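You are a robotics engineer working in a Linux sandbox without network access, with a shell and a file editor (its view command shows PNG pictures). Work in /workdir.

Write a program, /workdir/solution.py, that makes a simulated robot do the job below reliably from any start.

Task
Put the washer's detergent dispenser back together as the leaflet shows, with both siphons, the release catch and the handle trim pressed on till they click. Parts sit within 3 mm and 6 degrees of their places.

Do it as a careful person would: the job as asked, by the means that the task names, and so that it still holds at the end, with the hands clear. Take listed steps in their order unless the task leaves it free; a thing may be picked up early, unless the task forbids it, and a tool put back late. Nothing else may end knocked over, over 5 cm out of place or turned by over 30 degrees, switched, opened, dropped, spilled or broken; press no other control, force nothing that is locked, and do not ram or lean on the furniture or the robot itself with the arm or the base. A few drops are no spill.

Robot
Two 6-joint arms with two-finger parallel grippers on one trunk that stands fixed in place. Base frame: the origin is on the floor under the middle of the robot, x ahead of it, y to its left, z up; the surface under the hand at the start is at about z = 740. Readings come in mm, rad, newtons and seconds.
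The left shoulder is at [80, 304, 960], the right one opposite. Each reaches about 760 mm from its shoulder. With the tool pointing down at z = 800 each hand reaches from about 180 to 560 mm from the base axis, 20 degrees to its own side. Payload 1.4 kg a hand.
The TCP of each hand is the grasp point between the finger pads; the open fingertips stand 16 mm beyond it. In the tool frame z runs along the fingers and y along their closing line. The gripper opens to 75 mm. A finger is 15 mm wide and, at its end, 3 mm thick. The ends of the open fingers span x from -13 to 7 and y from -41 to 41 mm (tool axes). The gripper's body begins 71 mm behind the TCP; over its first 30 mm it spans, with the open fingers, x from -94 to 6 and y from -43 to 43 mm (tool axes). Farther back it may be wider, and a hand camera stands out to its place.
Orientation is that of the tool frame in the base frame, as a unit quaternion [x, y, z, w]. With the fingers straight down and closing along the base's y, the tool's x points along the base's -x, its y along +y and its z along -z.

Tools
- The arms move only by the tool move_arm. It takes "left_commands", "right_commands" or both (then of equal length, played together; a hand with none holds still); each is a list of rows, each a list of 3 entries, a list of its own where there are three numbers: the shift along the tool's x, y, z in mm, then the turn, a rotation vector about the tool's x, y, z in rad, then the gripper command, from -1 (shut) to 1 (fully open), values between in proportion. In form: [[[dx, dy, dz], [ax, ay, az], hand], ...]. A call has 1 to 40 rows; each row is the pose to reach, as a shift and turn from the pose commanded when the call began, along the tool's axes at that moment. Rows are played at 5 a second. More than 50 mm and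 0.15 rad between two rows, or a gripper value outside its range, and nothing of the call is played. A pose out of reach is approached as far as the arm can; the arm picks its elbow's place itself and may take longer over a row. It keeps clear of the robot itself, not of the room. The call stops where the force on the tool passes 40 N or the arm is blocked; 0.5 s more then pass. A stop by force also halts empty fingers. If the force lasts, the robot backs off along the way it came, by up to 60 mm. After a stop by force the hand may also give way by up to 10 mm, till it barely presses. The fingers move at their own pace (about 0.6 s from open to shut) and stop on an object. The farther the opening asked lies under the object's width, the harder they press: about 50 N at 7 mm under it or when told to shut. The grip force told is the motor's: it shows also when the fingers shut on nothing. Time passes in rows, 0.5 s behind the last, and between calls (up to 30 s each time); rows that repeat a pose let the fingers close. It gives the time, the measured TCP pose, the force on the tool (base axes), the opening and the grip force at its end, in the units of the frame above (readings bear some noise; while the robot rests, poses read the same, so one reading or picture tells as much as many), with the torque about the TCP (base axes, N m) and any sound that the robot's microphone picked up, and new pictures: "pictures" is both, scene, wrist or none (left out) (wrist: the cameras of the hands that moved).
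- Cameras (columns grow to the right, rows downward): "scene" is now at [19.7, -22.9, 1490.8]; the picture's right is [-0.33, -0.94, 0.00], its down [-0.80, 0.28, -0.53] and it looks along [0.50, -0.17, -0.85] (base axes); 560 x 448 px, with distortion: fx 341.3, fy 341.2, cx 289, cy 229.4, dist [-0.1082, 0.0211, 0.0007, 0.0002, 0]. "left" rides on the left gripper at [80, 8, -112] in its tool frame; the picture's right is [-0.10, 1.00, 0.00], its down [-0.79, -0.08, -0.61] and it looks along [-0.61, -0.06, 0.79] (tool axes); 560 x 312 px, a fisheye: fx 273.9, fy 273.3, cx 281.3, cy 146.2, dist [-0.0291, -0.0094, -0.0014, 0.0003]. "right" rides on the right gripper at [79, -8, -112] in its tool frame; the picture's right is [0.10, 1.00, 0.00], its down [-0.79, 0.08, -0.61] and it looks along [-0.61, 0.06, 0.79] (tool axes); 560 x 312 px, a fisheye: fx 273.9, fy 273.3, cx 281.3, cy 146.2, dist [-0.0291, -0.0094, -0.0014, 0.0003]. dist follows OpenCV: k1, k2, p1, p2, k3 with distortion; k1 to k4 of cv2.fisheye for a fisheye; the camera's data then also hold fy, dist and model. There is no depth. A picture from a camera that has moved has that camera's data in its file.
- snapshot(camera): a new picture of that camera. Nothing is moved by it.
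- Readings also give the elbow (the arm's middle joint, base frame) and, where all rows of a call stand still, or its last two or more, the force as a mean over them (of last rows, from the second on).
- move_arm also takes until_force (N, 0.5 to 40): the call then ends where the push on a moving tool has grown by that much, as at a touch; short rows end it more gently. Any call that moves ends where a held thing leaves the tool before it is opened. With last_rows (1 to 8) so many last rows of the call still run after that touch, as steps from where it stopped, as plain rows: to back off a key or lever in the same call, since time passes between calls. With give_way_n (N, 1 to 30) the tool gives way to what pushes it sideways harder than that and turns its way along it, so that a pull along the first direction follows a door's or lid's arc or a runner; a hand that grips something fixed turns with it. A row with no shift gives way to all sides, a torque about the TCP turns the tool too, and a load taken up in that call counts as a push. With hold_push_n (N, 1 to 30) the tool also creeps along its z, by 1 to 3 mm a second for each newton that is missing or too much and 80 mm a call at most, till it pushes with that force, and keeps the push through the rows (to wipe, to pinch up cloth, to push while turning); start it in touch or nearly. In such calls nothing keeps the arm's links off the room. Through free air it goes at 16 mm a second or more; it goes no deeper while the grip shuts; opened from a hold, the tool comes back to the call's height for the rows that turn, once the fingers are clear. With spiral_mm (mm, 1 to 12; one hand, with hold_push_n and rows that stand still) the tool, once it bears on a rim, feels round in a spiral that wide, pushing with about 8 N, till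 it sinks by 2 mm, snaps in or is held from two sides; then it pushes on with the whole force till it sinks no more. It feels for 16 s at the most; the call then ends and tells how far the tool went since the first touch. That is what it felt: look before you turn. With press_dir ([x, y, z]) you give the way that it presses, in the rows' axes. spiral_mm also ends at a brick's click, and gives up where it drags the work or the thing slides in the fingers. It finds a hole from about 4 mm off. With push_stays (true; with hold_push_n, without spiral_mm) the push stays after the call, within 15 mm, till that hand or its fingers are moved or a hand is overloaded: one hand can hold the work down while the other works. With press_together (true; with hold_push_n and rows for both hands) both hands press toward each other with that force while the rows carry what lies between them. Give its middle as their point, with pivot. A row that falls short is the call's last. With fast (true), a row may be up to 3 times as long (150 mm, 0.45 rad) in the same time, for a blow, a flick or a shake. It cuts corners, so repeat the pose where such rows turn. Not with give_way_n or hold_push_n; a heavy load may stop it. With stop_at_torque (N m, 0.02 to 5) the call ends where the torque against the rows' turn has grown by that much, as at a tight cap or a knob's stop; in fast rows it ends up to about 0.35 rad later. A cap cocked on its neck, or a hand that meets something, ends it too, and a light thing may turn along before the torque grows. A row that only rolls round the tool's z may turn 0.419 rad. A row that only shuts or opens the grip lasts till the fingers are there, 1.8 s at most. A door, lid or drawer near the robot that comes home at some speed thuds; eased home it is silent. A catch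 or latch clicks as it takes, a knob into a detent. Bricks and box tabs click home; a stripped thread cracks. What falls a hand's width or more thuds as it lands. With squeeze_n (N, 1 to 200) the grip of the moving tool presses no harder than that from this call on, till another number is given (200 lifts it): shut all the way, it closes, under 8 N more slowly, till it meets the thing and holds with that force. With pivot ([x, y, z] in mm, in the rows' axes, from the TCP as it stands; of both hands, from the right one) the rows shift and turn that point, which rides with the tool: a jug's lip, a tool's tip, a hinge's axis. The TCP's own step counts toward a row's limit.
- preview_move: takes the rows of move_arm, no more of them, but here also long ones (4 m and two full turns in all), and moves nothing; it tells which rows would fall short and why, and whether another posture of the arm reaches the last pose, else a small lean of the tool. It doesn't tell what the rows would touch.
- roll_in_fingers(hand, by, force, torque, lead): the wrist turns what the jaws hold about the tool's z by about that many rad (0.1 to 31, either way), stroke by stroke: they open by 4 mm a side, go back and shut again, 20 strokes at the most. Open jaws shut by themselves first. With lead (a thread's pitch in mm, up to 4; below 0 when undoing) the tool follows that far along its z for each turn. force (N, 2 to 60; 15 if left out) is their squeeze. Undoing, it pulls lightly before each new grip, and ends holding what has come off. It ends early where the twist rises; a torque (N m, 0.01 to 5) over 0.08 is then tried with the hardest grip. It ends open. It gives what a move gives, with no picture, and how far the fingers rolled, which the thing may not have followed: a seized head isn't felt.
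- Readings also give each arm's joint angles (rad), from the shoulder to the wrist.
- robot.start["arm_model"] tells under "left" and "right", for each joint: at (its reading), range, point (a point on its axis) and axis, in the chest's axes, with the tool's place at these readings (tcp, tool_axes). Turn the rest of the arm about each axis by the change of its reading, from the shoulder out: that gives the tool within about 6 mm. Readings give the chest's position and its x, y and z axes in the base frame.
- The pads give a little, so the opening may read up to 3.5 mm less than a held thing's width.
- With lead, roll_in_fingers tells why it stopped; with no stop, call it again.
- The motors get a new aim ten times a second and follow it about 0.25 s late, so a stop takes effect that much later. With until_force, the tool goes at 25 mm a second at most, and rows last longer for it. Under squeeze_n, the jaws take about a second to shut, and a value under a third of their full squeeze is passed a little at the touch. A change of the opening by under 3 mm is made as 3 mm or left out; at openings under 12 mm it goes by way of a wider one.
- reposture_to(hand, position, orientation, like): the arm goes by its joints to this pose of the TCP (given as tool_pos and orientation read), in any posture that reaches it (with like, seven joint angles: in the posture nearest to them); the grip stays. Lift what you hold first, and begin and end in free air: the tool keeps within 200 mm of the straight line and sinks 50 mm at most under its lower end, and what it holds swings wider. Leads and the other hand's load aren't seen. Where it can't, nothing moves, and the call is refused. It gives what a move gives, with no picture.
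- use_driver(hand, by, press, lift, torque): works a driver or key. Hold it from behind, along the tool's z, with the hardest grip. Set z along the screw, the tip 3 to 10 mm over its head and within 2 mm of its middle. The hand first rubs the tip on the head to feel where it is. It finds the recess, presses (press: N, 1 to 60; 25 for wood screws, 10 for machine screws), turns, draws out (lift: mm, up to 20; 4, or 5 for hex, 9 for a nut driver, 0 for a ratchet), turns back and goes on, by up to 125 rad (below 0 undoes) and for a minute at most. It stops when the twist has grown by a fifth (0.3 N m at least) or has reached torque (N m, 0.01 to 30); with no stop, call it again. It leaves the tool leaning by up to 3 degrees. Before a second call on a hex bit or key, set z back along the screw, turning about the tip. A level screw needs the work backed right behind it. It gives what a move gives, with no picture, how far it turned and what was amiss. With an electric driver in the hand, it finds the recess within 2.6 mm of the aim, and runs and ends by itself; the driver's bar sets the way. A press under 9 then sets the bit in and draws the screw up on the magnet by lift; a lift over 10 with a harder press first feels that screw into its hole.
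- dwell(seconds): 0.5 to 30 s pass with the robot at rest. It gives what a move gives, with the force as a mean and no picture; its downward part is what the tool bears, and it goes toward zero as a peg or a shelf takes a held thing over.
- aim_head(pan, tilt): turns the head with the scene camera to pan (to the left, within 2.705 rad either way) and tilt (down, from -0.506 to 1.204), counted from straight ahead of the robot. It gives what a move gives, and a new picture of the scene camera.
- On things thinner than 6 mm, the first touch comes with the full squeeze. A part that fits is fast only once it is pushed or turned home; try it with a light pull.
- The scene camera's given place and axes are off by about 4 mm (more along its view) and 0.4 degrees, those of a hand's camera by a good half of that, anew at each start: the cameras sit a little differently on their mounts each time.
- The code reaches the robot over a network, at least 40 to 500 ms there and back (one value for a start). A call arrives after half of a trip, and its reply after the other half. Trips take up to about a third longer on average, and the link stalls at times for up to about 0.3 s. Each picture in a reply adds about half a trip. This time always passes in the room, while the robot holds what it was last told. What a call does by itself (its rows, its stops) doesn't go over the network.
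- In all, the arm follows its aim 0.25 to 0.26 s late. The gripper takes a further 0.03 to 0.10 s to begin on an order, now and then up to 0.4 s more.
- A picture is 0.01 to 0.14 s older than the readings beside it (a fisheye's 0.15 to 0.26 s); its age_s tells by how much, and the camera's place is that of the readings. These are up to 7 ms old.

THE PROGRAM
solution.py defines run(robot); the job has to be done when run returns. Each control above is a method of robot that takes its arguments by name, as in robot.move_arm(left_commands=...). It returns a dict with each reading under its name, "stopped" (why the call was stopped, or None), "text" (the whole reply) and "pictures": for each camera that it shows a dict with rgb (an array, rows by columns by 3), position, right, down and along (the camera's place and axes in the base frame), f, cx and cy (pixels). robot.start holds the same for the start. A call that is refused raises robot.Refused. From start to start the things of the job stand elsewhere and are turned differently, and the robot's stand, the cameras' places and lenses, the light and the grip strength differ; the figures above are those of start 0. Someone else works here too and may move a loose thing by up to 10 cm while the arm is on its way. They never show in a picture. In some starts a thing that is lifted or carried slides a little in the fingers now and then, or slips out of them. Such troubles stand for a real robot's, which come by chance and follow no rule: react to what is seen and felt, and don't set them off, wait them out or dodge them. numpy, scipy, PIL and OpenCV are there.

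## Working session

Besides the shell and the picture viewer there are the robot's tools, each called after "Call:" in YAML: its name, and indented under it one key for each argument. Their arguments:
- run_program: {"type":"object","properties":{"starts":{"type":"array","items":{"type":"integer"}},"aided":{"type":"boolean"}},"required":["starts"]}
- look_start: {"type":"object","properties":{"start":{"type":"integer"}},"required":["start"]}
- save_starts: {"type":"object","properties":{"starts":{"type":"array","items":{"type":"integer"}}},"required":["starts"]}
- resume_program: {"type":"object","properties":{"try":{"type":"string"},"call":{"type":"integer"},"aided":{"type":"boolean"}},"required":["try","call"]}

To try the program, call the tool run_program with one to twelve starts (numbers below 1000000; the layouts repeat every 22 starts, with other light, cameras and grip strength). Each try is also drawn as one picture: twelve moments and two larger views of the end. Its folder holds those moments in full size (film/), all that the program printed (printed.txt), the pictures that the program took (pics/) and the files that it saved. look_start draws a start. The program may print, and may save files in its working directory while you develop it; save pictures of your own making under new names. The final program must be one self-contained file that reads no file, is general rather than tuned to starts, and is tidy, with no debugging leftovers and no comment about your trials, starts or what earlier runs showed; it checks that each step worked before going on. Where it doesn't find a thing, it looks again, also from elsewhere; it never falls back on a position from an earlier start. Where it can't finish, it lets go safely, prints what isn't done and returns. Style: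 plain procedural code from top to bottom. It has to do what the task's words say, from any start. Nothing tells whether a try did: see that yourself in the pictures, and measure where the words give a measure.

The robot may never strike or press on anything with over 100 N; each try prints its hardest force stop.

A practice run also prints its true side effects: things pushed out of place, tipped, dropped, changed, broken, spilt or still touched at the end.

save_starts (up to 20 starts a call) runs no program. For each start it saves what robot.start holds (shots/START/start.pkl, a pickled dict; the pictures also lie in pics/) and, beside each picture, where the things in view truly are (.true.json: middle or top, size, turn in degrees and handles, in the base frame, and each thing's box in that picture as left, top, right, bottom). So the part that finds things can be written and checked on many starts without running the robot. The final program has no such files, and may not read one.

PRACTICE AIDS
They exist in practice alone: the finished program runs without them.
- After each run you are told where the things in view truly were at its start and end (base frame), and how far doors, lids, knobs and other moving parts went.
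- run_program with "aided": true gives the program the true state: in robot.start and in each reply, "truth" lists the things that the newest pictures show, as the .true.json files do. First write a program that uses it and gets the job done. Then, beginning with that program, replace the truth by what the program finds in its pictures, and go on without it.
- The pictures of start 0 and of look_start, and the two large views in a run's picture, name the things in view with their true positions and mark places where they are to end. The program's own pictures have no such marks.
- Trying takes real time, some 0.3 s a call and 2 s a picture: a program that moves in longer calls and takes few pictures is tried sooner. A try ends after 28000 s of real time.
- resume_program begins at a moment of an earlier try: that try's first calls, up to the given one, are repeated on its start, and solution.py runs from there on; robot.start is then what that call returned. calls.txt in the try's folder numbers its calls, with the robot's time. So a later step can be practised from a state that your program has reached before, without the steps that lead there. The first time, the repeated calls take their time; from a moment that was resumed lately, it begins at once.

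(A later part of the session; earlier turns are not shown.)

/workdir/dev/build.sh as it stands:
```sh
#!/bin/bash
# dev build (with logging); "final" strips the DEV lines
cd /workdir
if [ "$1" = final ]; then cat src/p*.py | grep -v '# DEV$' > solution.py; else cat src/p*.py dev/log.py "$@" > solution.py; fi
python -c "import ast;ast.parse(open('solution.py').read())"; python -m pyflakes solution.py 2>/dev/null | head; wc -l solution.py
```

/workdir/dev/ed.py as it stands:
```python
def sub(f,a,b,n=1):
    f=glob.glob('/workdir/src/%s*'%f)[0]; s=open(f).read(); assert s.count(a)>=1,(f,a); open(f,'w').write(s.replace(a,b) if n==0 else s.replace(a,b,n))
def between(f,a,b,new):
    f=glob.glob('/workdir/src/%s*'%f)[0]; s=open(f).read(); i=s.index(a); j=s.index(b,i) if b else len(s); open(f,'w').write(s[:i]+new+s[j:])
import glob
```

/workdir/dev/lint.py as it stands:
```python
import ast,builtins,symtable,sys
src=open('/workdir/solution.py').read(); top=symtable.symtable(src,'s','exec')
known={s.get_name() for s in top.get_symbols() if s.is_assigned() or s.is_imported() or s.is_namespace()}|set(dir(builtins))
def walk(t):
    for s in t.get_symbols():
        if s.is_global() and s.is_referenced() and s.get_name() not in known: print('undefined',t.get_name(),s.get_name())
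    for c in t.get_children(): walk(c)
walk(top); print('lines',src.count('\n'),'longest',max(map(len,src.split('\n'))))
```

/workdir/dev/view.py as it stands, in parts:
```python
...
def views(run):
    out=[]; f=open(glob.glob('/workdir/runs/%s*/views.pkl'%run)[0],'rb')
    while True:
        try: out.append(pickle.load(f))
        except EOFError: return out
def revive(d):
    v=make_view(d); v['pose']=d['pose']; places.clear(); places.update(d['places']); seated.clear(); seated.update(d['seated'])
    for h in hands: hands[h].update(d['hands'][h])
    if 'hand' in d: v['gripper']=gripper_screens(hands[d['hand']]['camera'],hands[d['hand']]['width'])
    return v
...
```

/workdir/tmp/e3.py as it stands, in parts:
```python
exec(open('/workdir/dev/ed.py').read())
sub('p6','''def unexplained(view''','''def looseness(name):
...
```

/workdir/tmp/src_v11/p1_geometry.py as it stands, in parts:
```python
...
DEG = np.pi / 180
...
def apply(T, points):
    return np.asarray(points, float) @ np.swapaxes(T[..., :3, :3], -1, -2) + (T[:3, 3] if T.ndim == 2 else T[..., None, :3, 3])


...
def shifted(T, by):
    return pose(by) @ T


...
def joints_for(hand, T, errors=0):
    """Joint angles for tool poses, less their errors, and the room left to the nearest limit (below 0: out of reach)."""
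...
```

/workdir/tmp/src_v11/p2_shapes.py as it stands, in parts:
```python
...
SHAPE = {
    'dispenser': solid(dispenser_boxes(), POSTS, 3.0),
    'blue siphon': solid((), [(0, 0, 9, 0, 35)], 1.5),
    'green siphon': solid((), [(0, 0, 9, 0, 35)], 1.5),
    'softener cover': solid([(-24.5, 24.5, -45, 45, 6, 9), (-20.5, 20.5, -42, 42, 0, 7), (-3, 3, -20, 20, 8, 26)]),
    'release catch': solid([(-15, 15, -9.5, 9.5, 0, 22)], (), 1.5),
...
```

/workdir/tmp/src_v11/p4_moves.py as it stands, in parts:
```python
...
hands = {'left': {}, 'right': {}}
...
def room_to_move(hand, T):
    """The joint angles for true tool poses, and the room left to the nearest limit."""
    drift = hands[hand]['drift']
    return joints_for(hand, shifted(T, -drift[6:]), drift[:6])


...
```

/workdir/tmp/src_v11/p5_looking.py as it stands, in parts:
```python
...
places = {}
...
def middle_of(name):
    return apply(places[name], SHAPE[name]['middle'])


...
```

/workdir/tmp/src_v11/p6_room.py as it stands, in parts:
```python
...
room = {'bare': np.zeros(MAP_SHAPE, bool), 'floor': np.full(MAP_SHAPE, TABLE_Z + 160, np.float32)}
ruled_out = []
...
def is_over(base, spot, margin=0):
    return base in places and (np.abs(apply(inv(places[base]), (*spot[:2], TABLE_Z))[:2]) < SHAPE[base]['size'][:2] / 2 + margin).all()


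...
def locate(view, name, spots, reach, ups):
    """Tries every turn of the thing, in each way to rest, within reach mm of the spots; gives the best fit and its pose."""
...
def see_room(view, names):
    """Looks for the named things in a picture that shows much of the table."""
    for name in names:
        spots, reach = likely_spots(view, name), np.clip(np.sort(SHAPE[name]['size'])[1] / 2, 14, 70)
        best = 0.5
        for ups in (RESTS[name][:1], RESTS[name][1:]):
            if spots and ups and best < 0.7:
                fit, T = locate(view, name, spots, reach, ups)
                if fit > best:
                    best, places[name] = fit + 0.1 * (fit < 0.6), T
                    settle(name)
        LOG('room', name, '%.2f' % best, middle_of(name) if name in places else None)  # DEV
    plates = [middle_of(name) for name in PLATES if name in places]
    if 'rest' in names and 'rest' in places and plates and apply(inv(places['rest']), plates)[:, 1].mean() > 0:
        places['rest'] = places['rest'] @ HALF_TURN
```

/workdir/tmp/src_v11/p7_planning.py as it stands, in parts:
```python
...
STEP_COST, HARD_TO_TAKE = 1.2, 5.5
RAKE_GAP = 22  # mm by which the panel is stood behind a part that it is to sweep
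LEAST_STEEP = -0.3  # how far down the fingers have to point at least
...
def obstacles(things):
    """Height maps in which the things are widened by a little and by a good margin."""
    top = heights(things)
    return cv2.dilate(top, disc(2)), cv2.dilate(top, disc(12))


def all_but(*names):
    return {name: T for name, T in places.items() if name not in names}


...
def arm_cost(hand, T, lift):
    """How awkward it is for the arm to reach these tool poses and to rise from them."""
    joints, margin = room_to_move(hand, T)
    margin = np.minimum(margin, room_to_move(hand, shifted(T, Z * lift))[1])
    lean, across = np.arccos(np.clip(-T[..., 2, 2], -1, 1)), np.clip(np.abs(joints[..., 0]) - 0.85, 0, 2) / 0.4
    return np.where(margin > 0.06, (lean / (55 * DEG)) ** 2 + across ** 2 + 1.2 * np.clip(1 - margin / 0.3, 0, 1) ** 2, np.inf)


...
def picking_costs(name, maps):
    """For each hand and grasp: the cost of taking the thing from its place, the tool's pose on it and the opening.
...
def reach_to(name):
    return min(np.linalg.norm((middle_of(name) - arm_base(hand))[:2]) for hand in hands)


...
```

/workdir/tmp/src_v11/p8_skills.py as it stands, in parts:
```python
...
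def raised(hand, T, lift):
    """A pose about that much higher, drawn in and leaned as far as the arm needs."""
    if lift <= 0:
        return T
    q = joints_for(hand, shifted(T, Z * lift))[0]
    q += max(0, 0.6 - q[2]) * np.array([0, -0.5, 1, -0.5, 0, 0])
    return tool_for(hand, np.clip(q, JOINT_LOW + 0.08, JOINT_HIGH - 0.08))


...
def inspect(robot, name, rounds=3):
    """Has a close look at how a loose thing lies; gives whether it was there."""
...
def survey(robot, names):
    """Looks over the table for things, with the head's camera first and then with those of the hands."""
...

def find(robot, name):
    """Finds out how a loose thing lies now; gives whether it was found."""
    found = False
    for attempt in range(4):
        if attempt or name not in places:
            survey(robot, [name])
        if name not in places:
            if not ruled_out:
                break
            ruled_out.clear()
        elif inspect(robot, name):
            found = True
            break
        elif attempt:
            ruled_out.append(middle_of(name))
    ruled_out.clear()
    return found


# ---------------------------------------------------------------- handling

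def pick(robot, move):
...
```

```bash
cd /workdir && cat src/p5*.py; cat tmp/u4.py
```

```text
# ---------------------------------------------------------------- keeping track of things

places = {}
seated = {}
# The filter's state: the drift of each arm and the pose of each landmark.
OWN = {'left': slice(0, 9), 'right': slice(9, 18), 'dispenser': slice(18, 24), 'rest': slice(24, 30)}
landmarks = {}
doubt = np.zeros((30, 30))


def wake(robot):
    note(robot.start)
    for hand, state in hands.items():
        state.update(aim=state['read'], opening=75.0, load=None, grip=None, short=False, looks=0, drift=np.zeros(9))
        state.update(camera=inv(state['read']) @ make_view(robot.start['pictures'][hand])['pose'], mount_known=spread(2.5, 0.01))
        q = joints_for(hand, pose(arm_base(hand) + (380, 0, -130), DOWN))[0]
        levers = np.array([(tool_for(hand, q + nudge) - tool_for(hand, q))[:3, 3] / 1e-4 for nudge in np.eye(6) * 1e-4]).T
        causes = np.block([[np.eye(6), np.zeros((6, 3))], [-levers, np.eye(3)]]) * np.repeat((1.3 * DEG, 2.5 * DEG, 3.0), 3)
        doubt[OWN[hand], OWN[hand]] = causes @ causes.T


def place(name, T):
    places[name] = T
    if name == 'dispenser':
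        places.update({part: T @ seat for part, seat in seated.items()})


def middle_of(name):
    return apply(places[name], SHAPE[name]['middle'])


def find_mount(hand, view):
    """Corrects the camera's place on the hand by the outline of the open fingers."""
    state = hands[hand]
    prior = inv(state['camera'])
    T, fit, told = refine(view, 'fingers', prior, prior, state['mount_known'], (12, 10, 7, 5, 3, 2, 1.5))
    if fit > 0.6:
        state['camera'], state['mount_known'] = inv(T), state['mount_known'] + told


def hand_view(robot, hand, reply):
    """The picture of the hand's camera, with its true pose and with the gripper as a screen."""
    state = hands[hand]
    if hand not in reply.get('pictures', {}):
        reply = note(robot.snapshot(camera=hand))
    view = make_view(reply['pictures'][hand])
    if state['width'] > 74.5 and state['mount_known'][2, 2] < 3:
        find_mount(hand, view)
    view.update(hand=hand, pose=tool(hand) @ state['camera'], gripper=gripper_screens(state['camera'], state['width']))
    if state['load']:
        place(state['load'], tool(hand) @ state['held'])
    globals()['VIEW'] = view  # DEV
    return view


def set_screens(view, name):
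    """Makes everything but the named thing a screen in this view."""
    view['screens'] = list(view.get('gripper', []))
    for other, T in places.items():
        if name == 'dispenser' and other in seated:
            view['screens'].append(('rider', seated[other], SHAPE[other]['opaque']))
        elif other != name:
            view['screens'].append(('boxes', inv(T) @ view['pose'], SHAPE[other]['opaque']))


def best_fit(view, name, guesses, frame, reach, millimetres, degrees):
    """The best fit within reach mm of guesses that are sure to so many mm and degrees in a frame.

    Gives the pose, how well it fits and what the picture tells of it.
    """
    to_camera = inv(view['pose'])
    guesses, frame = [to_camera @ T for T in guesses], to_camera @ frame
    pixels = reach * view['f'] / np.linalg.norm(apply(guesses[0], SHAPE[name]['middle']))
    fits = [(guesses[0], 0.0, np.zeros((6, 6)))]
    for _, T, guess in search(view, name, guesses, spread(millimetres, 1, frame)[:3, :3], pixels, 1.0 + pixels / 20)[:3]:
        fits.append(refine(view, name, T, guess, spread(millimetres, degrees, inv(guess) @ frame)))
        if fits[-1][1] > 0.85:
            break
    T, fit, told = max(fits, key=lambda item: item[1])
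    return view['pose'] @ T, fit, told


def lengthwise_evidence(view, T):
    """What speaks for the dispenser's place along its long walls: its end walls and the coloured parts in it."""
    T = inv(view['pose']) @ T
    point, pixel, normal, border, _ = outline(view, 'dispenser', T)
    ends, evidence = np.abs(np.abs(point[:, 1]) - 93.5) < 1.6, 0.0
    if ends.any():
        offset, weight = edge_offsets(view, 'dispenser', pixel[ends], normal[ends], border[ends], 1.5)
        evidence = np.sum((np.abs(offset) < 0.8) * np.clip(3 * weight, 0, 1)) / 300
    for name in seated.keys() & HUES.keys():
        top = SHAPE[name]['skin'][SHAPE[name]['skin'][:, 2] + PARTS[name][0][2] > 50][::5]
        pixel = project(view, apply(T @ seated[name], top))
        evidence += 0.5 * np.sum(sample(likeness(view, name), pixel) * in_picture(view, pixel)) / len(top) if len(top) else 0
    return evidence


def see(view, name, reach=6.0, turns=(0,), loose=1.0, enough=0.5):
    """Looks for a thing that rests near its known place; notes the place and gives how well it fits."""
    set_screens(view, name)
    frame, sure = pose(middle_of(name)), (np.array((2.5, 2.5, 1.5)) * loose, (0.6 * loose, 0.6 * loose, 5))
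    best = best_fit(view, name, [turned(places[name], Z * angle * DEG, middle_of(name)) for angle in turns], frame, reach, *sure)
    along = (inv(places[name]) @ best[0])[1, 3]
    if name == 'dispenser' and (abs(along) > 3 or (reach > 6 and best[1] < 0.9)):
        steps = [step for step in (0, -6, 6, -13, 13) if abs(step) < reach]
        found = [best] + [best_fit(view, name, [best[0] @ pose(Y * (step - along))], frame, 2, *sure) for step in steps]
        merits = [fit + lengthwise_evidence(view, T) - abs((inv(places[name]) @ T)[1, 3]) / (12 * reach) for T, fit, _ in found]
        best = found[np.argmax(merits)]
    T, fit, view['told'] = best
    if fit > enough:
        place(name, T)
    return fit


def see_load(view, in_full_sight=True, just_taken=False):
    """Measures how the held thing sits in the fingers, where it may have slid down or turned."""
    state, now = hands[view['hand']], tool(view['hand'])
    name, grip, to_camera = state['load'], state['grip'], inv(state['camera'])
    set_screens(view, name)
    firm = spread((0.6, 0.5, 1.5), (0.5, 0.7, 0.5), inv(grip))
    T, fit, _ = refine(view, name, to_camera @ state['held'], to_camera @ grip, firm, (4, 3, 2, 2, 1.5))
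    T = view['pose'] @ T
    for angles, wanted in (((0,), 0.9 if just_taken else 0.7), (range(-30, 31, 5), 0.55)):
        if fit < wanted and in_full_sight:
            guesses = [now @ pose(axes=turn(Y * angle * DEG)) @ grip for angle in angles]
            slid, better, _ = best_fit(view, name, guesses, now, 12, (1.5, 0.6, 3), (0.8, 1 + 2 * (len(angles) > 1), 0.8))
            shown = [outline(view, name, inv(view['pose']) @ guess)[3].sum() for guess in (T, slid)]
            rise = (apply(slid, SHAPE[name]['middle']) - apply(T, SHAPE[name]['middle']))[2]
            LOG('    slid? %.2f %.2f' % (fit, better), shown, fmt(inv(now) @ slid @ inv(grip)))  # DEV
            if better > 0.7 and better * min(shown[1] / max(shown[0], 1), 1) > fit + 0.1 and (just_taken or rise < 0.5 or fit < 0.35):
                LOG('    SLID')  # DEV
                T, fit, state['grip'] = slid, better, inv(now) @ slid
    if fit > 0.45:
        state['held'] = inv(now) @ T
    place(name, now @ state['held'])
    view['load fit'] = fit  # DEV


def learn_drift(view, name, expected):
    """One step of a Kalman filter that learns the joints' errors from a landmark that has just been seen."""
    hand, own, T = view['hand'], OWN[name], places[name]
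    state, seen = hands[hand], inv(view['pose']) @ T
    off = to_step(inv(landmarks.get(name, expected)) @ T)
    if name not in landmarks or (state['looks'] > 2 and (np.linalg.norm(off[:2]) > 9 or abs(off[5]) > 6 * DEG)):
        mat = 1.5 * (name == 'dispenser')
        landmarks[name] = pose((*expected[:2, 3], TABLE_Z + mat), turn(aligning(expected[:3, 2], Z)) @ expected[:3, :3])
        doubt[own], doubt[:, own] = 0, 0
        doubt[own, own] = inv(spread((15, 15, 0.5 + mat), (0.2 + mat / 4, 0.2 + mat / 4, 5)))

    def miss(change):
        camera = true_pose_at(hand, state['read'], state['drift'] + change[OWN[hand]]) @ state['camera']
        return to_step(inv(landmarks[name] @ to_pose(change[own])) @ camera @ seen)

    base = miss(np.zeros(30))
    rates = np.stack([(miss(nudge) - base) / 1e-4 for nudge in np.eye(30) * 1e-4], 1)
    noise = inv(view['told'] + spread(50, 20)) + inv(spread(1.5, 0.3))
    gain = doubt @ rates.T @ inv(rates @ doubt @ rates.T + noise)
    change = -gain @ base
    doubt[:] -= gain @ rates @ doubt
    for side in hands:
        hands[side]['drift'] = hands[side]['drift'] + change[OWN[side]]
    for mark in landmarks:
        landmarks[mark] = landmarks[mark] @ to_pose(change[OWN[mark]])
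    state['looks'] += 1
    view['pose'] = tool(hand) @ state['camera']
    place(name, view['pose'] @ seen)


def see_landmarks(view):
    """Learns from the dispenser and the slotted rest where they are near and in good sight.

    As long as little is known of the arm's errors, its camera may point some degrees off in any way.
    """
    eye = view['pose'][:3, 3]
    for name in ('dispenser', 'rest'):
        if name in places and np.linalg.norm(middle_of(name) - eye) < 340:
            expected = places[name]
            set_screens(view, name)
            if outline(view, name, inv(view['pose']) @ expected)[4] > 0.3:
                if hands[view['hand']]['looks'] < 3:
                    guesses = [turned(expected, (np.array(k) - 3) * 4 * DEG, eye) for k in np.ndindex(7, 7, 7)]
                    place(name, best_fit(view, name, guesses, pose(middle_of(name)), 22, 12, 3)[0])
                if see(view, name, 14, (-4, 0, 4), 3, 0.75) > 0.75:
                    learn_drift(view, name, expected)
                else:
                    place(name, expected)


import sys,zlib,time; A=sys.argv; __name__='x'; exec(open('/workdir/dev/view.py').read())
for run in A[1:]:
    V=views(run); print('==',run)
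    for k,d in enumerate(V):
        if d['tag']=='lifted' and d['move'] and not d['move']['home'] and d['move']['name']!='dispenser':
            j=max(i for i in range(k) if V[i]['tag']=='inspect'); v=revive(V[j]); room.update(pickle.loads(zlib.decompress(V[j]['room'])))
            name=d['move']['name']; edge=distance_to(~room['table']); print(j,name,'was',describe(d['move'])[-62:],'edge',edge[cells(apply(d['move']['goal'],footprint(name)))].min().round())
            aside=name=='front panel' and not all(p in seated for p in PLATES)
            m=plan_part(name,places['dispenser'],room_to_take_plates() if aside else None)
            if m and not m['home']: print('      edge',edge[cells(apply(m['goal'],footprint(name)))].min().round(),flush=True)
```

```bash
cd /workdir && grep -n -E "plan|SEATED|LOST|PUT BACK|room|inspect release|shut|lifted" runs/058_start410/printed.txt | cut -c1-230 | sed -n 1,120p; cat dev/view.py | head -50
```

```text
1:room leaflet 0.91 [821.3 331.  869.6]
2:room dispenser 0.73 [545.9 236.7 765. ]
3:room front panel 0.96 [311.1 279.9 776.5]
4:room rest 0.99 [538.2 499.9 750. ]
5:room gel flap 0.73 [531.7 560.8 778.5]
6:room bleach baffle 0.88 [474.7 482.4 778.5]
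7:room softener cover 0.97 [655.7   4.5 753. ]
8:room release catch 1.00 [710.4 -93.  751. ]
9:room blue siphon 0.92 [549.7 -18.8 749. ]
10:room green siphon 0.95 [ 338.5 -102.5  749. ]
11:room handle trim 1.00 [478.2  59.  747. ]
22:#8   shut 6.3 [ 1.4 -0.   0.6][-0.   0.4  0. ]
23:  lifted 0.94 6.3 [ 1.4 -1.7  0.2][0.  0.3 0.4]
35:plan blue siphon 6.5 right w18+24 lean 30->30 skew 0 roll 9->-78 m 0.65 0.68 to [ 385. -198.] up [1. 0. 0.] yaw 0 gap 24
41:#23   shut 16.8 [ 0.7 -0.   0.1][-0.   0.2  0. ]
43:  lifted 0.62 16.8 [ 0.3  0.1 -1.1][-0.   0.2  0. ]
49:plan blue siphon 4.6 left w18+24 lean 49->-39 skew 0 roll -30->88 m 0.99 0.52 to [295.   0.] up [0. 0. 1.] yaw 149 gap 24
54:plan blue siphon 5.6 left w18+24 lean 49->-39 skew 0 roll -31->88 m 0.98 0.52 to [295.   0.] up [0. 0. 1.] yaw 149 gap 24
61:#34   shut 17.1 [ 5.3  0.  -0.6][0.  0.8 0. ]
64:  lifted 0.00 17.1 [ 5.3  0.  -0.6][0.  0.8 0. ]
71:plan blue siphon 1.2 left w18+24 lean 0->0 skew 0 roll 59->14 m 0.79 0.62 to SEAT up [-0. -0.  1.] yaw 90 gap 9
76:#41   shut 16.8 [ 0.9 -0.  -1.2][-0. -0. -0.]
77:  lifted 0.91 16.8 [ 1.  -0.2 -1. ][ 0.1  0.1 -0. ]
97:#49 SEATED blue siphon clicked True t=500
100:plan green siphon 5.6 right w18+24 lean 0->0 skew 0 roll 21->-33 m 0.94 0.78 to [ 439. -120.] up [1. 0. 0.] yaw 149 gap 24
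105:#54   shut 17.1 [-0.3 -0.  -1.1][-0.   0.3 -0. ]
108:  lifted 0.89 17.1 [-0.7 -0.5 -0.3][0.1 0.3 0.5]
113:plan green siphon 4.4 right w18+24 lean 49->-39 skew 0 roll -35->81 m 0.65 0.65 to [385.  -0.] up [0. 0. 1.] yaw 30 gap 24
117:#61   shut 16.4 [ 0.4 -0.   0.8][-0. -0. -0.]
119:  lifted 0.62 16.4 [ 0.1 -0.  -0.5][ 0.  -0.1 -0. ]
124:plan green siphon 1.1 left w18+24 lean 10->9 skew 0 roll -30->17 m 0.85 1.00 to SEAT up [0. 0. 1.] yaw -179 gap 9
129:#69   shut 16.4 [-0.4 -0.   1. ][-0.   0.2  0. ]
130:  lifted 1.00 16.4 [-0.4 -0.2  1. ][ 0.1  0.3 -0. ]
145:#77 SEATED green siphon clicked True t=693
147:#78 plan softener cover 3.5 left w6+24 lean 50->50 skew 0 roll -8->-16 m 0.35 0.48 to [340.  45.] up [0. 0. 1.] yaw -60 gap 24
152:#82   shut 4.9 [ 0.3  0.  -0.1][0.  0.2 0. ]
154:  lifted 0.76 4.9 [ 0.2 -0.1 -0.8][0.3 0.1 0.1]
159:#86 plan softener cover 0.1 left w6+24 lean 0->0 skew 0 roll -15->-68 m 0.78 0.64 to SEAT up [-0.  0.  1.] yaw 90 gap 9
163:#89   shut 5.2 [-0.5  0.  -1. ][ 0.  -0.1  0. ]
165:  lifted 0.90 5.2 [-0.6  0.  -1.3][ 0.  -0.   0.1]
173:#96 SEATED softener cover clicked False t=804
174:inspect release catch right 1.00 [715.2 -86.4 750.6] [-0.  0.  1.]
178:#98 plan rake release catch 11.1 left w16+24 lean 0->0 skew 0 roll 91->-16 m 0.47 0.44 to [391.   3.] up [0. 0. 1.] yaw -150 gap 24 (array([ 0,  0, 50]), None)
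183:#102   shut 15.4 [-0.5  0.   0.1][ 0.  -0.2  0. ]
185:  lifted 0.80 15.4 [-0.7  0.2  0.3][ 0. -0.  0.]
188:#105 inspect release catch right 1.00 [717.1 -86.6 750.7] [0. 0. 1.]
191:#107 plan rake release catch 10.0 left w16+24 lean 59->59 skew 0 roll -14->-2 m 0.60 0.33 to [700. -16.] up [0. 0. 1.] yaw -120 gap 24 (array([20,  0, 60]), ('release catch', array([ -61. , -105.7,    0. ])))
198:#112   shut 15.4 [-1.6 -0.  -0.4][-0.  -0.2  0. ]
201:  lifted 0.37 15.4 [-1.6 -0.  -0.4][-0.  -0.2  0. ]
209:#118 inspect release catch right 1.00 [ 683.8 -153.7  750.8] [-0. -0.  1.]
211:plan release catch 7.3 right w19+23 lean 51->49 skew 14 roll -46->-37 m 0.48 0.91 to [340.  45.] up [0. 0. 1.] yaw 0 gap 24
217:#124   shut 0.0 [21.9  0.   9.4][ 0.  2. -0.]
218:inspect release catch right 0.98 [ 683.8 -150.8  750.9] [0. 0. 1.]
220:plan release catch 8.7 right w19+23 lean 51->49 skew 14 roll -46->-37 m 0.47 0.91 to [340.  45.] up [0. 0. 1.] yaw 0 gap 24
226:#130   shut 18.2 [0.5 0.  0.5][ 0.  -0.1 -0. ]
229:  lifted 0.02 18.2 [0.5 0.  0.5][ 0.  -0.1 -0. ]
234:#133 inspect release catch left 0.95 [335.3  57.7 751. ] [-0. -0.  1.]
236:plan release catch 1.4 left w30+24 lean 0->0 skew 0 roll 36->101 m 0.84 0.29 to SEAT up [-0.  0.  1.] yaw -89 gap 9
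240:#137   shut 29.4 [ 0.3  0.  -1. ][ 0.   0.3 -0. ]
242:  lifted 0.83 29.4 [ 0.4 -0.3 -0.9][ 0.   0.1 -0. ]
259:#146 SEATED release catch clicked True t=1261
261:#147 plan gel flap 1.0 left w4+24 lean 20->20 skew 0 roll 25->12 m 0.22 1.01 to SEAT up [ 0. -0.  1.] yaw 89 gap 9
265:#150   shut 3.1 [-1.3 -0.  -1.9][-0.   0.4  0. ]
267:  lifted 0.81 3.1 [-1.3  0.1 -1.8][0.1 0.4 0. ]
275:#157 SEATED gel flap clicked False t=1319
277:#158 plan bleach baffle 0.0 left w4+24 lean 0->0 skew 0 roll 28->9 m 0.36 0.71 to SEAT up [ 0. -0.  1.] yaw 89 gap 9
284:#163   shut 3.1 [ 0.4  0.  -0.3][ 0.  -0.2 -0. ]
285:  lifted 0.98 3.1 [ 0.4 -0.1 -0.2][-0.  -0.2 -0. ]
293:#170 SEATED bleach baffle clicked False t=1384
297:room front panel 0.73 [533.6 233.1 828.8]
300:#175 room front panel 0.75 [533.8 233.  829. ]
305:#180 room front panel 0.95 [311.9 -19.4 754.5]
307:#182 plan front panel 8.4 left w8+24 lean -39->50 skew 0 roll 83->-13 m 0.60 0.32 to [346. 498.] up [0. 0. 1.] yaw -150 gap 24
314:#187   shut 7.3 [-0.4 -0.   2.7][-0.  -0.5  0. ]
315:  lifted 0.94 7.3 [-0.1 -0.1  2.6][ 0.  -0.1 -0. ]
319:#191 plan front panel 0.2 left w16+24 lean 0->0 skew 0 roll -88->-6 m 0.52 0.57 to SEAT up [-0. -0.  1.] yaw -90 gap 9
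323:#194   shut 15.4 [-1.4 -0.   0.2][-0. -0.  0.]
324:  lifted 0.90 15.4 [-1.3 -0.2  0.1][0.1 0.1 0. ]
335:#201 SEATED front panel clicked False t=1671
337:#202 plan handle trim 1.2 left w16+24 lean 10->9 skew 0 roll -15->-6 m 0.55 0.77 to SEAT up [-0. -0.  1.] yaw 89 gap 9
341:#205   shut 15.0 [-0.3 -0.  -1.4][-0.   0.1 -0. ]
342:  lifted 0.91 15.0 [-0.4  0.2 -1.9][-0.  -0.1  0.1]
372:#220 SEATED handle trim clicked True t=1805
"""view.py RUN size cols idx[:name[+name]][r]...   r = raw (no overlay); name 'full' = whole picture"""
exec(open('/workdir/dev/off.py').read())
def views(run):
    out=[]; f=open(glob.glob('/workdir/runs/%s*/views.pkl'%run)[0],'rb')
    while True:
        try: out.append(pickle.load(f))
        except EOFError: return out
def revive(d):
    v=make_view(d); v['pose']=d['pose']; places.clear(); places.update(d['places']); seated.clear(); seated.update(d['seated'])
    for h in hands: hands[h].update(d['hands'][h])
    if 'hand' in d: v['gripper']=gripper_screens(hands[d['hand']]['camera'],hands[d['hand']]['width'])
    return v
def named(k): return [n for n in SHAPE if k in n][0]
def show(v,names,size,label,raw=False,full=False,pad=14):
    px=[]
    for n in names:
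        set_screens(v,n); px.append(outline(v,n,inv(v['pose'])@places[n])[1:4:2])
    c=project(v,apply(inv(v['pose'])@places[names[0]],SHAPE[names[0]]['corners'])); W=np.array(v['rgb'].shape[1::-1])
    lo=np.clip(c.min(0)-pad,0,W-20).astype(int); hi=np.clip(c.max(0)+pad,lo+20,W).astype(int)
    if full: lo,hi=np.array([0,0]),W
    sc=min(size/(hi-lo).max(),7)
    im=(255*(v['rgb'][lo[1]:hi[1],lo[0]:hi[0],::-1]/255.)**.65).astype(np.uint8); im=cv2.resize(im,None,fx=sc,fy=sc,interpolation=cv2.INTER_CUBIC)
    for p,b in px*(not raw):
        for u,k in zip(((p-lo+.5)*sc-.5).round().astype(int),b):
            if 0<=u[0]<im.shape[1] and 0<=u[1]<im.shape[0]: im[u[1],u[0]]=(0,255,255) if k else (255,255,0)
    if v['model']=='fisheye': im=im[::-1,::-1].copy()
    cv2.putText(im,label,(2,12),0,.45,(0,255,255),1); return im
if __name__=='__main__':
    V=views(sys.argv[1]); ims=[]
    for a in sys.argv[4:]:
        idx,spec=a.split(':'); raw=spec.endswith('!'); spec=spec.rstrip('!'); full=spec.endswith('*'); pad=45 if spec.endswith('%') else 14; spec=spec.rstrip('*%')
        for i in idx.split(','):
            v=revive(V[int(i)]); ims.append(show(v,[named(k) for k in spec.split('+')],int(sys.argv[2]),'%s %s'%(i,v['tag']),raw,full,pad))
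    cv2.imwrite('/workdir/tmp/v.png',tile(ims,int(sys.argv[3])))
```

```bash
cd /workdir && cat > tmp/e12.py <<'EOF'
exec(open('/workdir/dev/ed.py').read())
sub('p7','''    """How awkward it is for the arm to reach these tool poses and to rise from them."""
    joints, margin = room_to_move(hand, T)
    margin = np.minimum(margin, room_to_move(hand, shifted(T, Z * lift))[1])
    lean, across = np.arccos(np.clip(-T[..., 2, 2], -1, 1)), np.clip(np.abs(joints[..., 0]) - 0.85, 0, 2) / 0.4
    return np.where(margin > 0.06, (lean / (55 * DEG)) ** 2 + across ** 2 + 1.2 * np.clip(1 - margin / 0.3, 0, 1) ** 2, np.inf)
''','''    """How awkward it is for the arm to reach these tool poses and to rise from them. Stretched out, it can't be steered well."""
    joints, margin = room_to_move(hand, T)
    margin = np.minimum(margin, room_to_move(hand, shifted(T, Z * lift))[1])
    lean, across = np.arccos(np.clip(-T[..., 2, 2], -1, 1)), np.clip(np.abs(joints[..., 0]) - 0.85, 0, 2) / 0.4
    stretch = np.clip(BENT_ELBOW - joints[..., 2], 0, 0.2) / 0.07
    cost = (lean / (55 * DEG)) ** 2 + across ** 2 + stretch ** 2 + 1.2 * np.clip(1 - margin / 0.3, 0, 1) ** 2
    return np.where(margin > 0.06, cost, np.inf)
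''')
sub('p7','''RAKE_GAP = 22''','''BENT_ELBOW = 0.72  # rad; with less the arm is all but stretched
RAKE_GAP = 22''')
sub('p8','max(0, 0.6 - q[2])','max(0, BENT_ELBOW - q[2])')
sub('p6','''                fit, T = locate(view, name, spots, reach, ups)
                if fit > best:''','''                fit, T = locate(view, name, spots, reach, ups)
                if name == 'front panel' and is_over('dispenser', apply(T, SHAPE[name]['middle'])):
                    fit -= 0.15  # the dispenser's walls look much like it
                if fit > best:''')
between('p8','def find(robot, name):','# ---------------------------------------------------------------- handling','''def find(robot, name):
    """Finds out how a loose thing lies now; gives whether it was found."""
    found = False
    for attempt in range(6):
        if attempt or name not in places:
            survey(robot, [name])
        if name not in places:
            if not ruled_out:
                break
            ruled_out.clear()
            continue
        spot, found = middle_of(name), inspect(robot, name)
        if found:
            break
        if attempt:
            ruled_out.extend((spot, middle_of(name)))
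    ruled_out.clear()
    return found


''')
EOF
python tmp/e12.py && dev/build.sh && python dev/lint.py && cat > tmp/u6.py <<'EOF'
import sys,zlib,time; A=sys.argv; __name__='x'; exec(open('/workdir/dev/view.py').read())
# re-plan each pick whose read arm was stretched
for run in sorted(glob.glob('/workdir/runs/%s*'%A[1])):
    run=run.split('/')[-1]; V=views(run)
    for k,d in enumerate(V):
        if d['tag']=='pick' and V[k-1]['tag']!='pick' and d.get('move'):
            mv=d['move']; name=mv['name']; h=mv['hand']
            js=[i for i in range(k) if V[i]['tag']=='inspect' and 'room' in V[i]]
            if not js or name=='dispenser': continue
            v=revive(V[js[-1]]); room.update(pickle.loads(zlib.decompress(V[js[-1]]['room'])))
            if name not in places: continue
            q=room_to_move(h,places[name]@mv['pick'])[0]
            if q[2]<0.76:
                c,t,_=picking_costs(name,obstacles(all_but(name))); i=np.unravel_index(c.argmin(),c.shape); hh=list(hands)[i[0]]
                T=places[name]@t[i]; q2=room_to_move(hh,T)
                print(run,k,name,'was q3 %.2f'%q[2],'now hardship %.1f q3 %.2f m %.2f lean %.0f'%(c.min(),q2[0][2],q2[1],np.degrees(np.arccos(-T[2,2]))),'reach %.0f'%reach_to(name),flush=True)
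EOF
(python tmp/u6.py 058 > tmp/u6_058.txt 2>&1 & python tmp/u6.py 052 > tmp/u6_052.txt 2>&1 & python tmp/u6.py 046 > tmp/u6_046.txt 2>&1 & wait); cat tmp/u6_0*.txt
```

```text
2352 solution.py
undefined calibrate VIEW
undefined put_down VIEW
undefined square_up VIEW
undefined restore STATE
lines 2352 longest 259
046_start355 148 handle trim was q3 0.68 now hardship 4.0 q3 0.74 m 0.16 lean 41 reach 645
046_start359 48 blue siphon was q3 0.39 now hardship 0.0 q3 2.09 m 0.96 lean 0 reach 291
046_start363 30 blue siphon was q3 0.63 now hardship 0.5 q3 1.50 m 0.75 lean 0 reach 405
046_start366 62 green siphon was q3 0.74 now hardship 0.0 q3 1.67 m 0.71 lean 0 reach 331
046_start368 59 green siphon was q3 0.38 now hardship 0.1 q3 1.11 m 0.47 lean 10 reach 507
046_start369 129 bleach baffle was q3 0.73 now hardship 1.5 q3 1.05 m 0.41 lean 60 reach 681
046_start370 112 front panel was q3 0.70 now hardship 0.6 q3 0.86 m 0.16 lean 29 reach 593
052_start377 129 handle trim was q3 0.69 now hardship 4.0 q3 0.75 m 0.16 lean 41 reach 644
052_start385 93 softener cover was q3 0.69 now hardship 2.1 q3 0.69 m 0.12 lean 50 reach 669
052_start388 32 blue siphon was q3 0.66 now hardship 0.0 q3 1.50 m 0.30 lean 0 reach 442
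052_start388 62 green siphon was q3 0.39 now hardship 0.0 q3 1.16 m 0.47 lean 0 reach 423
052_start389 73 release catch was q3 0.62 now hardship 1.1 q3 1.01 m 0.39 lean 50 reach 658
052_start391 113 gel flap was q3 0.76 now hardship 2.6 q3 0.75 m 0.17 lean 70 reach 725
052_start392 117 front panel was q3 0.74 now hardship 0.6 q3 0.89 m 0.16 lean 30 reach 591
052_start395 28 green siphon was q3 0.59 now hardship 0.1 q3 0.90 m 0.29 lean 0 reach 520
058_start398 115 front panel was q3 0.73 now hardship 1.2 q3 0.91 m 0.29 lean 60 reach 648
058_start403 145 handle trim was q3 0.59 now hardship 3.4 q3 0.77 m 0.17 lean 50 reach 613
058_start405 77 green siphon was q3 0.39 now hardship 0.1 q3 1.07 m 0.42 lean 10 reach 505
058_start406 50 green siphon was q3 0.38 now hardship 0.0 q3 1.23 m 0.62 lean 0 reach 472
058_start410 120 release catch was q3 0.74 now hardship 3.6 q3 0.74 m 0.15 lean 52 reach 641
058_start410 126 release catch was q3 0.73 now hardship 4.0 q3 0.73 m 0.15 lean 52 reach 641
058_start413 116 front panel was q3 0.75 now hardship 0.1 q3 1.04 m 0.40 lean 10 reach 511
058_start414 111 front panel was q3 0.70 now hardship 0.6 q3 0.85 m 0.16 lean 30 reach 593
```

```bash
cd /workdir && sed -n 205,232p runs/058_start410/printed.txt | cut -c1-220; cat > tmp/u7.py <<'EOF'
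import sys,zlib,time; A=sys.argv; __name__='x'; exec(open('/workdir/dev/view.py').read())
V=views(A[1])
for k in range(int(A[2]),int(A[3])):
    d=V[k]; v=revive(d); h=d.get('hand')
    if not h: continue
    mv=d['move']; tgt=places[mv['name']]@mv['pick']
    print(k,d['tag'],h,'read q',joints_for(h,hands[h]['read'])[0].round(2),'aim q',joints_for(h,hands[h]['aim'])[0].round(2),'want',room_to_move(h,tgt)[0].round(2),'drift',(hands[h]['drift'][:6]/DEG).round(1),hands[h]['drift'][6:].round(0),'part',middle_of(mv['name']).round(0))
EOF
python tmp/u7.py 058_start410 118 131
```

```text
  over spot 0.72 15.4 [-0. -0.  0.][ 0.  0. -0.]
#114   down [-2.4  0.2  5.1][-0.2  0.5  0. ]
#115 #116   over spot 0.77 15.4 [-0.1  0.1 -0.2][-0.2  0.1  0.2]
#117   down [-2.2  0.6  5.5][0.3 0.6 0.1]
#118 inspect release catch right 1.00 [ 683.8 -153.7  750.8] [-0. -0.  1.]
#119 mouth release catch 22.0 0.08
plan release catch 7.3 right w19+23 lean 51->49 skew 14 roll -46->-37 m 0.48 0.91 to [340.  45.] up [0. 0. 1.] yaw 0 gap 24
  pick 0.96 [25.6  3.3 46. ][-0.6 -0.3 -0.2] anchor [0.  1.2 0.7]
#120   pick 0.90 [ 3.9 -4.8 17.6][-0.   0.1 -0.2] anchor [0.8 1.3 1.4]
#121   pick 0.84 [ 1.7 -5.8 -0. ][-2.1  0.2 -1.4] anchor [ 4.  -0.3  1.8]
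#122   pick 0.00 [-27.7 -19.3 -16.9][ 2.8 -3.  -2.5] anchor [ 4.  -0.3  1.8]
#123   pick 0.03 [21.9 17.5  8.8][-2.3  1.6  1.7] anchor [ 4.  -0.3  1.8]
#124   shut 0.0 [21.9  0.   9.4][ 0.  2. -0.]
inspect release catch right 0.98 [ 683.8 -150.8  750.9] [0. 0. 1.]
#125 mouth release catch 22.0 0.13
plan release catch 8.7 right w19+23 lean 51->49 skew 14 roll -46->-37 m 0.47 0.91 to [340.  45.] up [0. 0. 1.] yaw 0 gap 24
  pick 0.97 [27.8  1.8 45.3][-0.9 -0.1 -0.2] anchor [ 0.7 -0.4  0. ]
#126   pick 0.96 [ 3.  -5.7 18.1][ 0.5 -0.4 -0.4] anchor [ 2.4 -0.4  0.9]
#127   pick 0.97 [ 4.2 -1.5  2.4][-1.8  0.8 -0.2] anchor [ 4.  -1.7 -0.7]
#128   pick 0.19 [-3.1 -3.  -4.3][ 0.1 -0.7 -0.4] anchor [ 4.  -1.7 -0.7]
#129   pick 0.65 [ 0.8 -0.4 -0.9][ 0.2 -0.6 -1. ] anchor [ 2.6 -2.2 -3.4]
#130   shut 18.2 [0.5 0.  0.5][ 0.  -0.1 -0. ]
    slid? 0.02 0.02 [np.int64(36), np.int64(36)] [-0.  0.  0.][-0. -0.  0.]
    slid? 0.02 0.38 [np.int64(36), np.int64(23)] [-3.7 -0.  -6.7][  0.  -34.6  -0. ]
  lifted 0.02 18.2 [0.5 0.  0.5][ 0.  -0.1 -0. ]
#131     slid? 0.00 0.08 [np.int64(36), np.int64(36)] [-0.   0.1  0. ][-0.1 -0.   0.1]
    slid? 0.00 0.42 [np.int64(36), np.int64(23)] [-3.7 -0.  -6.7][  0.  -34.6  -0. ]
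  over spot 0.00 18.2 [-0.  0.  0.][0. 0. 0.]
118 put left read q [ 0.77  0.72  1.78 -0.47  1.83  0.15] aim q [ 0.77  0.71  1.77 -0.46  1.83  0.15] want [ 0.77  0.83  1.74 -0.48  1.83  0.14] drift [-0.3 -0.   0.3  0.1 -2.9 -1.1] [3. 7. 2.] part [521. -91. 782.]
119 inspect right read q [0.12 1.12 0.95 0.7  1.51 1.49] aim q [0.12 1.13 0.94 0.69 1.51 1.5 ] want [0.66 0.88 1.56 0.27 2.48 0.89] drift [ 0.4 -1.2 -0.5 -6.3  1.3 -0. ] [-32.  -2.  -5.] part [521. -91. 777.]
120 pick right read q [ 0.11  1.14  0.96  0.41  1.01 -0.84] aim q [ 0.1   1.15  0.97  0.4   1.   -0.84] want [ 0.12  1.36  0.73  0.43  1.01 -0.83] drift [ 0.4 -1.2 -0.5 -6.3  1.3 -0. ] [-32.  -2.  -5.] part [ 684. -153.  752.]
121 pick right read q [ 0.11  1.25  0.89  0.38  1.   -0.83] aim q [ 0.11  1.25  0.9   0.37  1.   -0.83] want [ 0.12  1.37  0.71  0.45  1.   -0.83] drift [ 0.4 -1.2 -0.5 -6.3  1.3 -0. ] [-32.  -2.  -5.] part [ 685. -152.  752.]
122 pick right read q [ 0.12  1.35  0.75  0.41  1.   -0.83] aim q [ 0.12  1.36  0.74  0.42  1.   -0.83] want [ 0.11  1.44  0.54  0.56  0.97 -0.88] drift [ 0.4 -1.2 -0.5 -6.3  1.3 -0. ] [-32.  -2.  -5.] part [ 688. -154.  753.]
123 pick right read q [ 0.11  1.52  0.48  0.63  0.98 -0.88] aim q [ 0.11  1.46  0.53  0.58  0.97 -0.89] want [ 0.11  1.44  0.54  0.56  0.97 -0.88] drift [ 0.4 -1.2 -0.5 -6.3  1.3 -0. ] [-32.  -2.  -5.] part [ 688. -154.  753.]
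124 pick right read q [ 0.11  1.42  0.51  0.56  0.97 -0.88] aim q [ 0.1   1.41  0.53  0.54  0.96 -0.89] want [ 0.11  1.44  0.54  0.56  0.97 -0.88] drift [ 0.4 -1.2 -0.5 -6.3  1.3 -0. ] [-32.  -2.  -5.] part [ 688. -154.  753.]
125 inspect right read q [ 0.24  1.12  0.8   0.84  1.55 -1.55] aim q [ 0.24  1.11  0.81  0.84  1.56 -1.55] want [ 0.13  1.36  0.73  0.42  1.02 -0.82] drift [ 0.4 -1.2 -0.5 -6.3  1.3 -0. ] [-32.  -2.  -5.] part [ 684. -151.  751.]
126 pick right read q [ 0.11  1.14  0.96  0.41  1.01 -0.84] aim q [ 0.11  1.15  0.97  0.4   1.01 -0.83] want [ 0.12  1.37  0.7   0.45  1.   -0.84] drift [ 0.4 -1.2 -0.5 -6.3  1.3 -0. ] [-32.  -2.  -5.] part [ 684. -151.  751.]
127 pick right read q [ 0.11  1.26  0.86  0.41  1.   -0.83] aim q [ 0.11  1.27  0.87  0.39  1.   -0.84] want [ 0.12  1.38  0.69  0.45  1.01 -0.83] drift [ 0.4 -1.2 -0.5 -6.3  1.3 -0. ] [-32.  -2.  -5.] part [ 686. -151.  752.]
128 pick right read q [ 0.12  1.35  0.75  0.4   1.   -0.83] aim q [ 0.12  1.36  0.74  0.41  1.   -0.83] want [ 0.11  1.43  0.59  0.52  0.98 -0.86] drift [ 0.4 -1.2 -0.5 -6.3  1.3 -0. ] [-32.  -2.  -5.] part [ 688. -153.  750.]
129 pick right read q [ 0.12  1.45  0.57  0.53  1.   -0.85] aim q [ 0.12  1.45  0.57  0.53  0.99 -0.86] want [ 0.11  1.43  0.59  0.52  0.98 -0.86] drift [ 0.4 -1.2 -0.5 -6.3  1.3 -0. ] [-32.  -2.  -5.] part [ 688. -153.  750.]
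130 pick right read q [ 0.11  1.45  0.54  0.56  0.98 -0.86] aim q [ 0.11  1.43  0.58  0.53  0.98 -0.86] want [ 0.11  1.42  0.61  0.51  0.97 -0.87] drift [ 0.4 -1.2 -0.5 -6.3  1.3 -0. ] [-32.  -2.  -5.] part [ 686. -153.  748.]
```

```bash
cd /workdir && rm -rf tmp/src_v12 && cp -r src tmp/src_v12
```

```text
(no output)
```

Call:
run_program:
  starts: [418,419,422,426,427,429,430,432,434,435,436,439]

```text
start 418: the program ran to its end; ended at 1325 s after 460 calls; force stops 0; side effects: none; picture: runs/059_start418/film.png
truly, at the start (base frame, mm): detergent dispenser middle [550.0, -244.0, 768.0], turned -140.0 degrees; gel flap middle [689.0, 73.0, 779.0], turned -95.0 degrees; bleach baffle middle [679.0, -26.0, 779.0], turned -95.0 degrees; softener cover middle [267.0, -254.0, 753.0], turned -50.0 degrees; front panel middle [414.0, -39.0, 776.0], turned -84.0 degrees; blue siphon middle [322.0, -203.0, 749.0], turned -49.0 degrees; green siphon middle [482.0, -485.0, 749.0], turned 57.0 degrees; release catch middle [352.0, -275.0, 751.0], turned -170.0 degrees; handle trim middle [371.0, -366.0, 747.0], turned 52.0 degrees; drying mat middle [543.0, -237.0, 741.0], turned -140.0 degrees; leaflet middle [735.0, -419.0, 873.0], turned -133.0 degrees
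truly, at the end (base frame, mm): detergent dispenser middle [520.0, -280.0, 768.0], turned -160.0 degrees; gel flap middle [577.0, -307.0, 779.0], turned -160.0 degrees; bleach baffle middle [472.0, -310.0, 779.0], turned 20.0 degrees; softener cover middle [526.0, -330.0, 800.0], turned -161.0 degrees; front panel middle [486.0, -188.0, 781.0], turned -160.0 degrees; blue siphon middle [527.0, -332.0, 768.0], turned 155.0 degrees; green siphon middle [487.0, -351.0, 768.0], turned 106.0 degrees; release catch middle [589.0, -341.0, 794.0], turned 18.0 degrees; handle trim middle [484.0, -181.0, 818.0], turned -161.0 degrees
....................................................................................................................................................................................................................................................................................................................................................................................................................................................................................................................................................................................................................................................................................................................................................................................................................................................................................................................................................................................................................................................................................................................................................................................................................................................................................................................................................................................................................................................................................................................................................................................................................................................................................................................................................................................................................................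...............................................................................................................................................................................................................................................................................................................................................................................................................................................................................................................................................................................................................................................................................................................................................................

start 419: the program ran to its end; ended at 1145 s after 351 calls; force stops 0; side effects: none; picture: runs/059_start419/film.png
truly, at the start (base frame, mm): detergent dispenser middle [655.0, 49.0, 768.0], turned -85.0 degrees; gel flap middle [526.0, 383.0, 779.0], turned -81.0 degrees; bleach baffle middle [541.0, 284.0, 779.0], turned -81.0 degrees; softener cover middle [610.0, -133.0, 753.0], turned 107.0 degrees; front panel middle [672.0, 364.0, 781.0], turned -161.0 degrees; blue siphon middle [459.0, 174.0, 749.0], turned 150.0 degrees; green siphon middle [499.0, -248.0, 749.0], turned -127.0 degrees; release catch middle [484.0, 32.0, 751.0], turned 166.0 degrees; handle trim middle [382.0, 71.0, 747.0], turned 121.0 degrees; slotted rest middle [573.0, 340.0, 750.0], turned -81.0 degrees; drying mat middle [645.0, 48.0, 741.0], turned -85.0 degrees
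truly, at the end (base frame, mm): detergent dispenser middle [398.0, 158.0, 765.0], turned -161.0 degrees; gel flap middle [455.0, 130.0, 776.0], turned -161.0 degrees; bleach baffle middle [350.0, 129.0, 776.0], turned -161.0 degrees; softener cover middle [404.0, 109.0, 797.0], turned -161.0 degrees; front panel middle [366.0, 250.0, 778.0], turned -161.0 degrees; green siphon middle [364.0, 87.0, 765.0], turned -172.0 degrees; release catch middle [467.0, 96.0, 791.0], turned 18.0 degrees; handle trim middle [363.0, 257.0, 815.0], turned -162.0 degrees
............................................................................................................................................................................................................................................................................................................................................................................................................................................................................................................................................................................................................................................................................................................................................................................................................................................................................................................................................................................................................................................................................................................................................................................................................................................................................................................................................................................................................................................................................................................................................................................................................................................................................................................................................................................................................................................................................................................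.......................................................................................................................................................................................................................................................................................................................................................................................................................................................................................................................................................................................................................................................................................

start 422: the program ran to its end; ended at 1137 s after 387 calls; force stops 0; side effects: none; picture: runs/059_start422/film.png
truly, at the start (base frame, mm): detergent dispenser middle [582.0, -5.0, 768.0], turned -84.0 degrees; gel flap middle [433.0, 278.0, 779.0], turned -82.0 degrees; bleach baffle middle [447.0, 178.0, 779.0], turned -82.0 degrees; softener cover middle [639.0, -288.0, 753.0], turned 117.0 degrees; front panel middle [597.0, 282.0, 780.0], turned 24.0 degrees; blue siphon middle [436.0, -276.0, 749.0], turned -160.0 degrees; green siphon middle [511.0, -207.0, 749.0], turned 104.0 degrees; release catch middle [402.0, 85.0, 751.0], turned 24.0 degrees; handle trim middle [407.0, -167.0, 747.0], turned -101.0 degrees; drying mat middle [572.0, -6.0, 741.0], turned -84.0 degrees; slotted rest middle [480.0, 233.0, 750.0], turned -82.0 degrees
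truly, at the end (base frame, mm): detergent dispenser middle [370.0, -40.0, 767.0], turned -19.0 degrees; gel flap middle [343.0, 17.0, 778.0], turned 161.0 degrees; bleach baffle middle [426.0, -47.0, 779.0], turned -19.0 degrees; softener cover middle [396.0, 3.0, 799.0], turned 160.0 degrees; front panel middle [337.0, -132.0, 779.0], turned -19.0 degrees; blue siphon middle [397.0, 6.0, 767.0], turned 47.0 degrees; green siphon middle [440.0, -5.0, 767.0], turned -175.0 degrees; release catch middle [354.0, 51.0, 793.0], turned -17.0 degrees; handle trim middle [334.0, -139.0, 815.0], turned 161.0 degrees; slotted rest middle [479.0, 233.0, 750.0], turned -82.0 degrees
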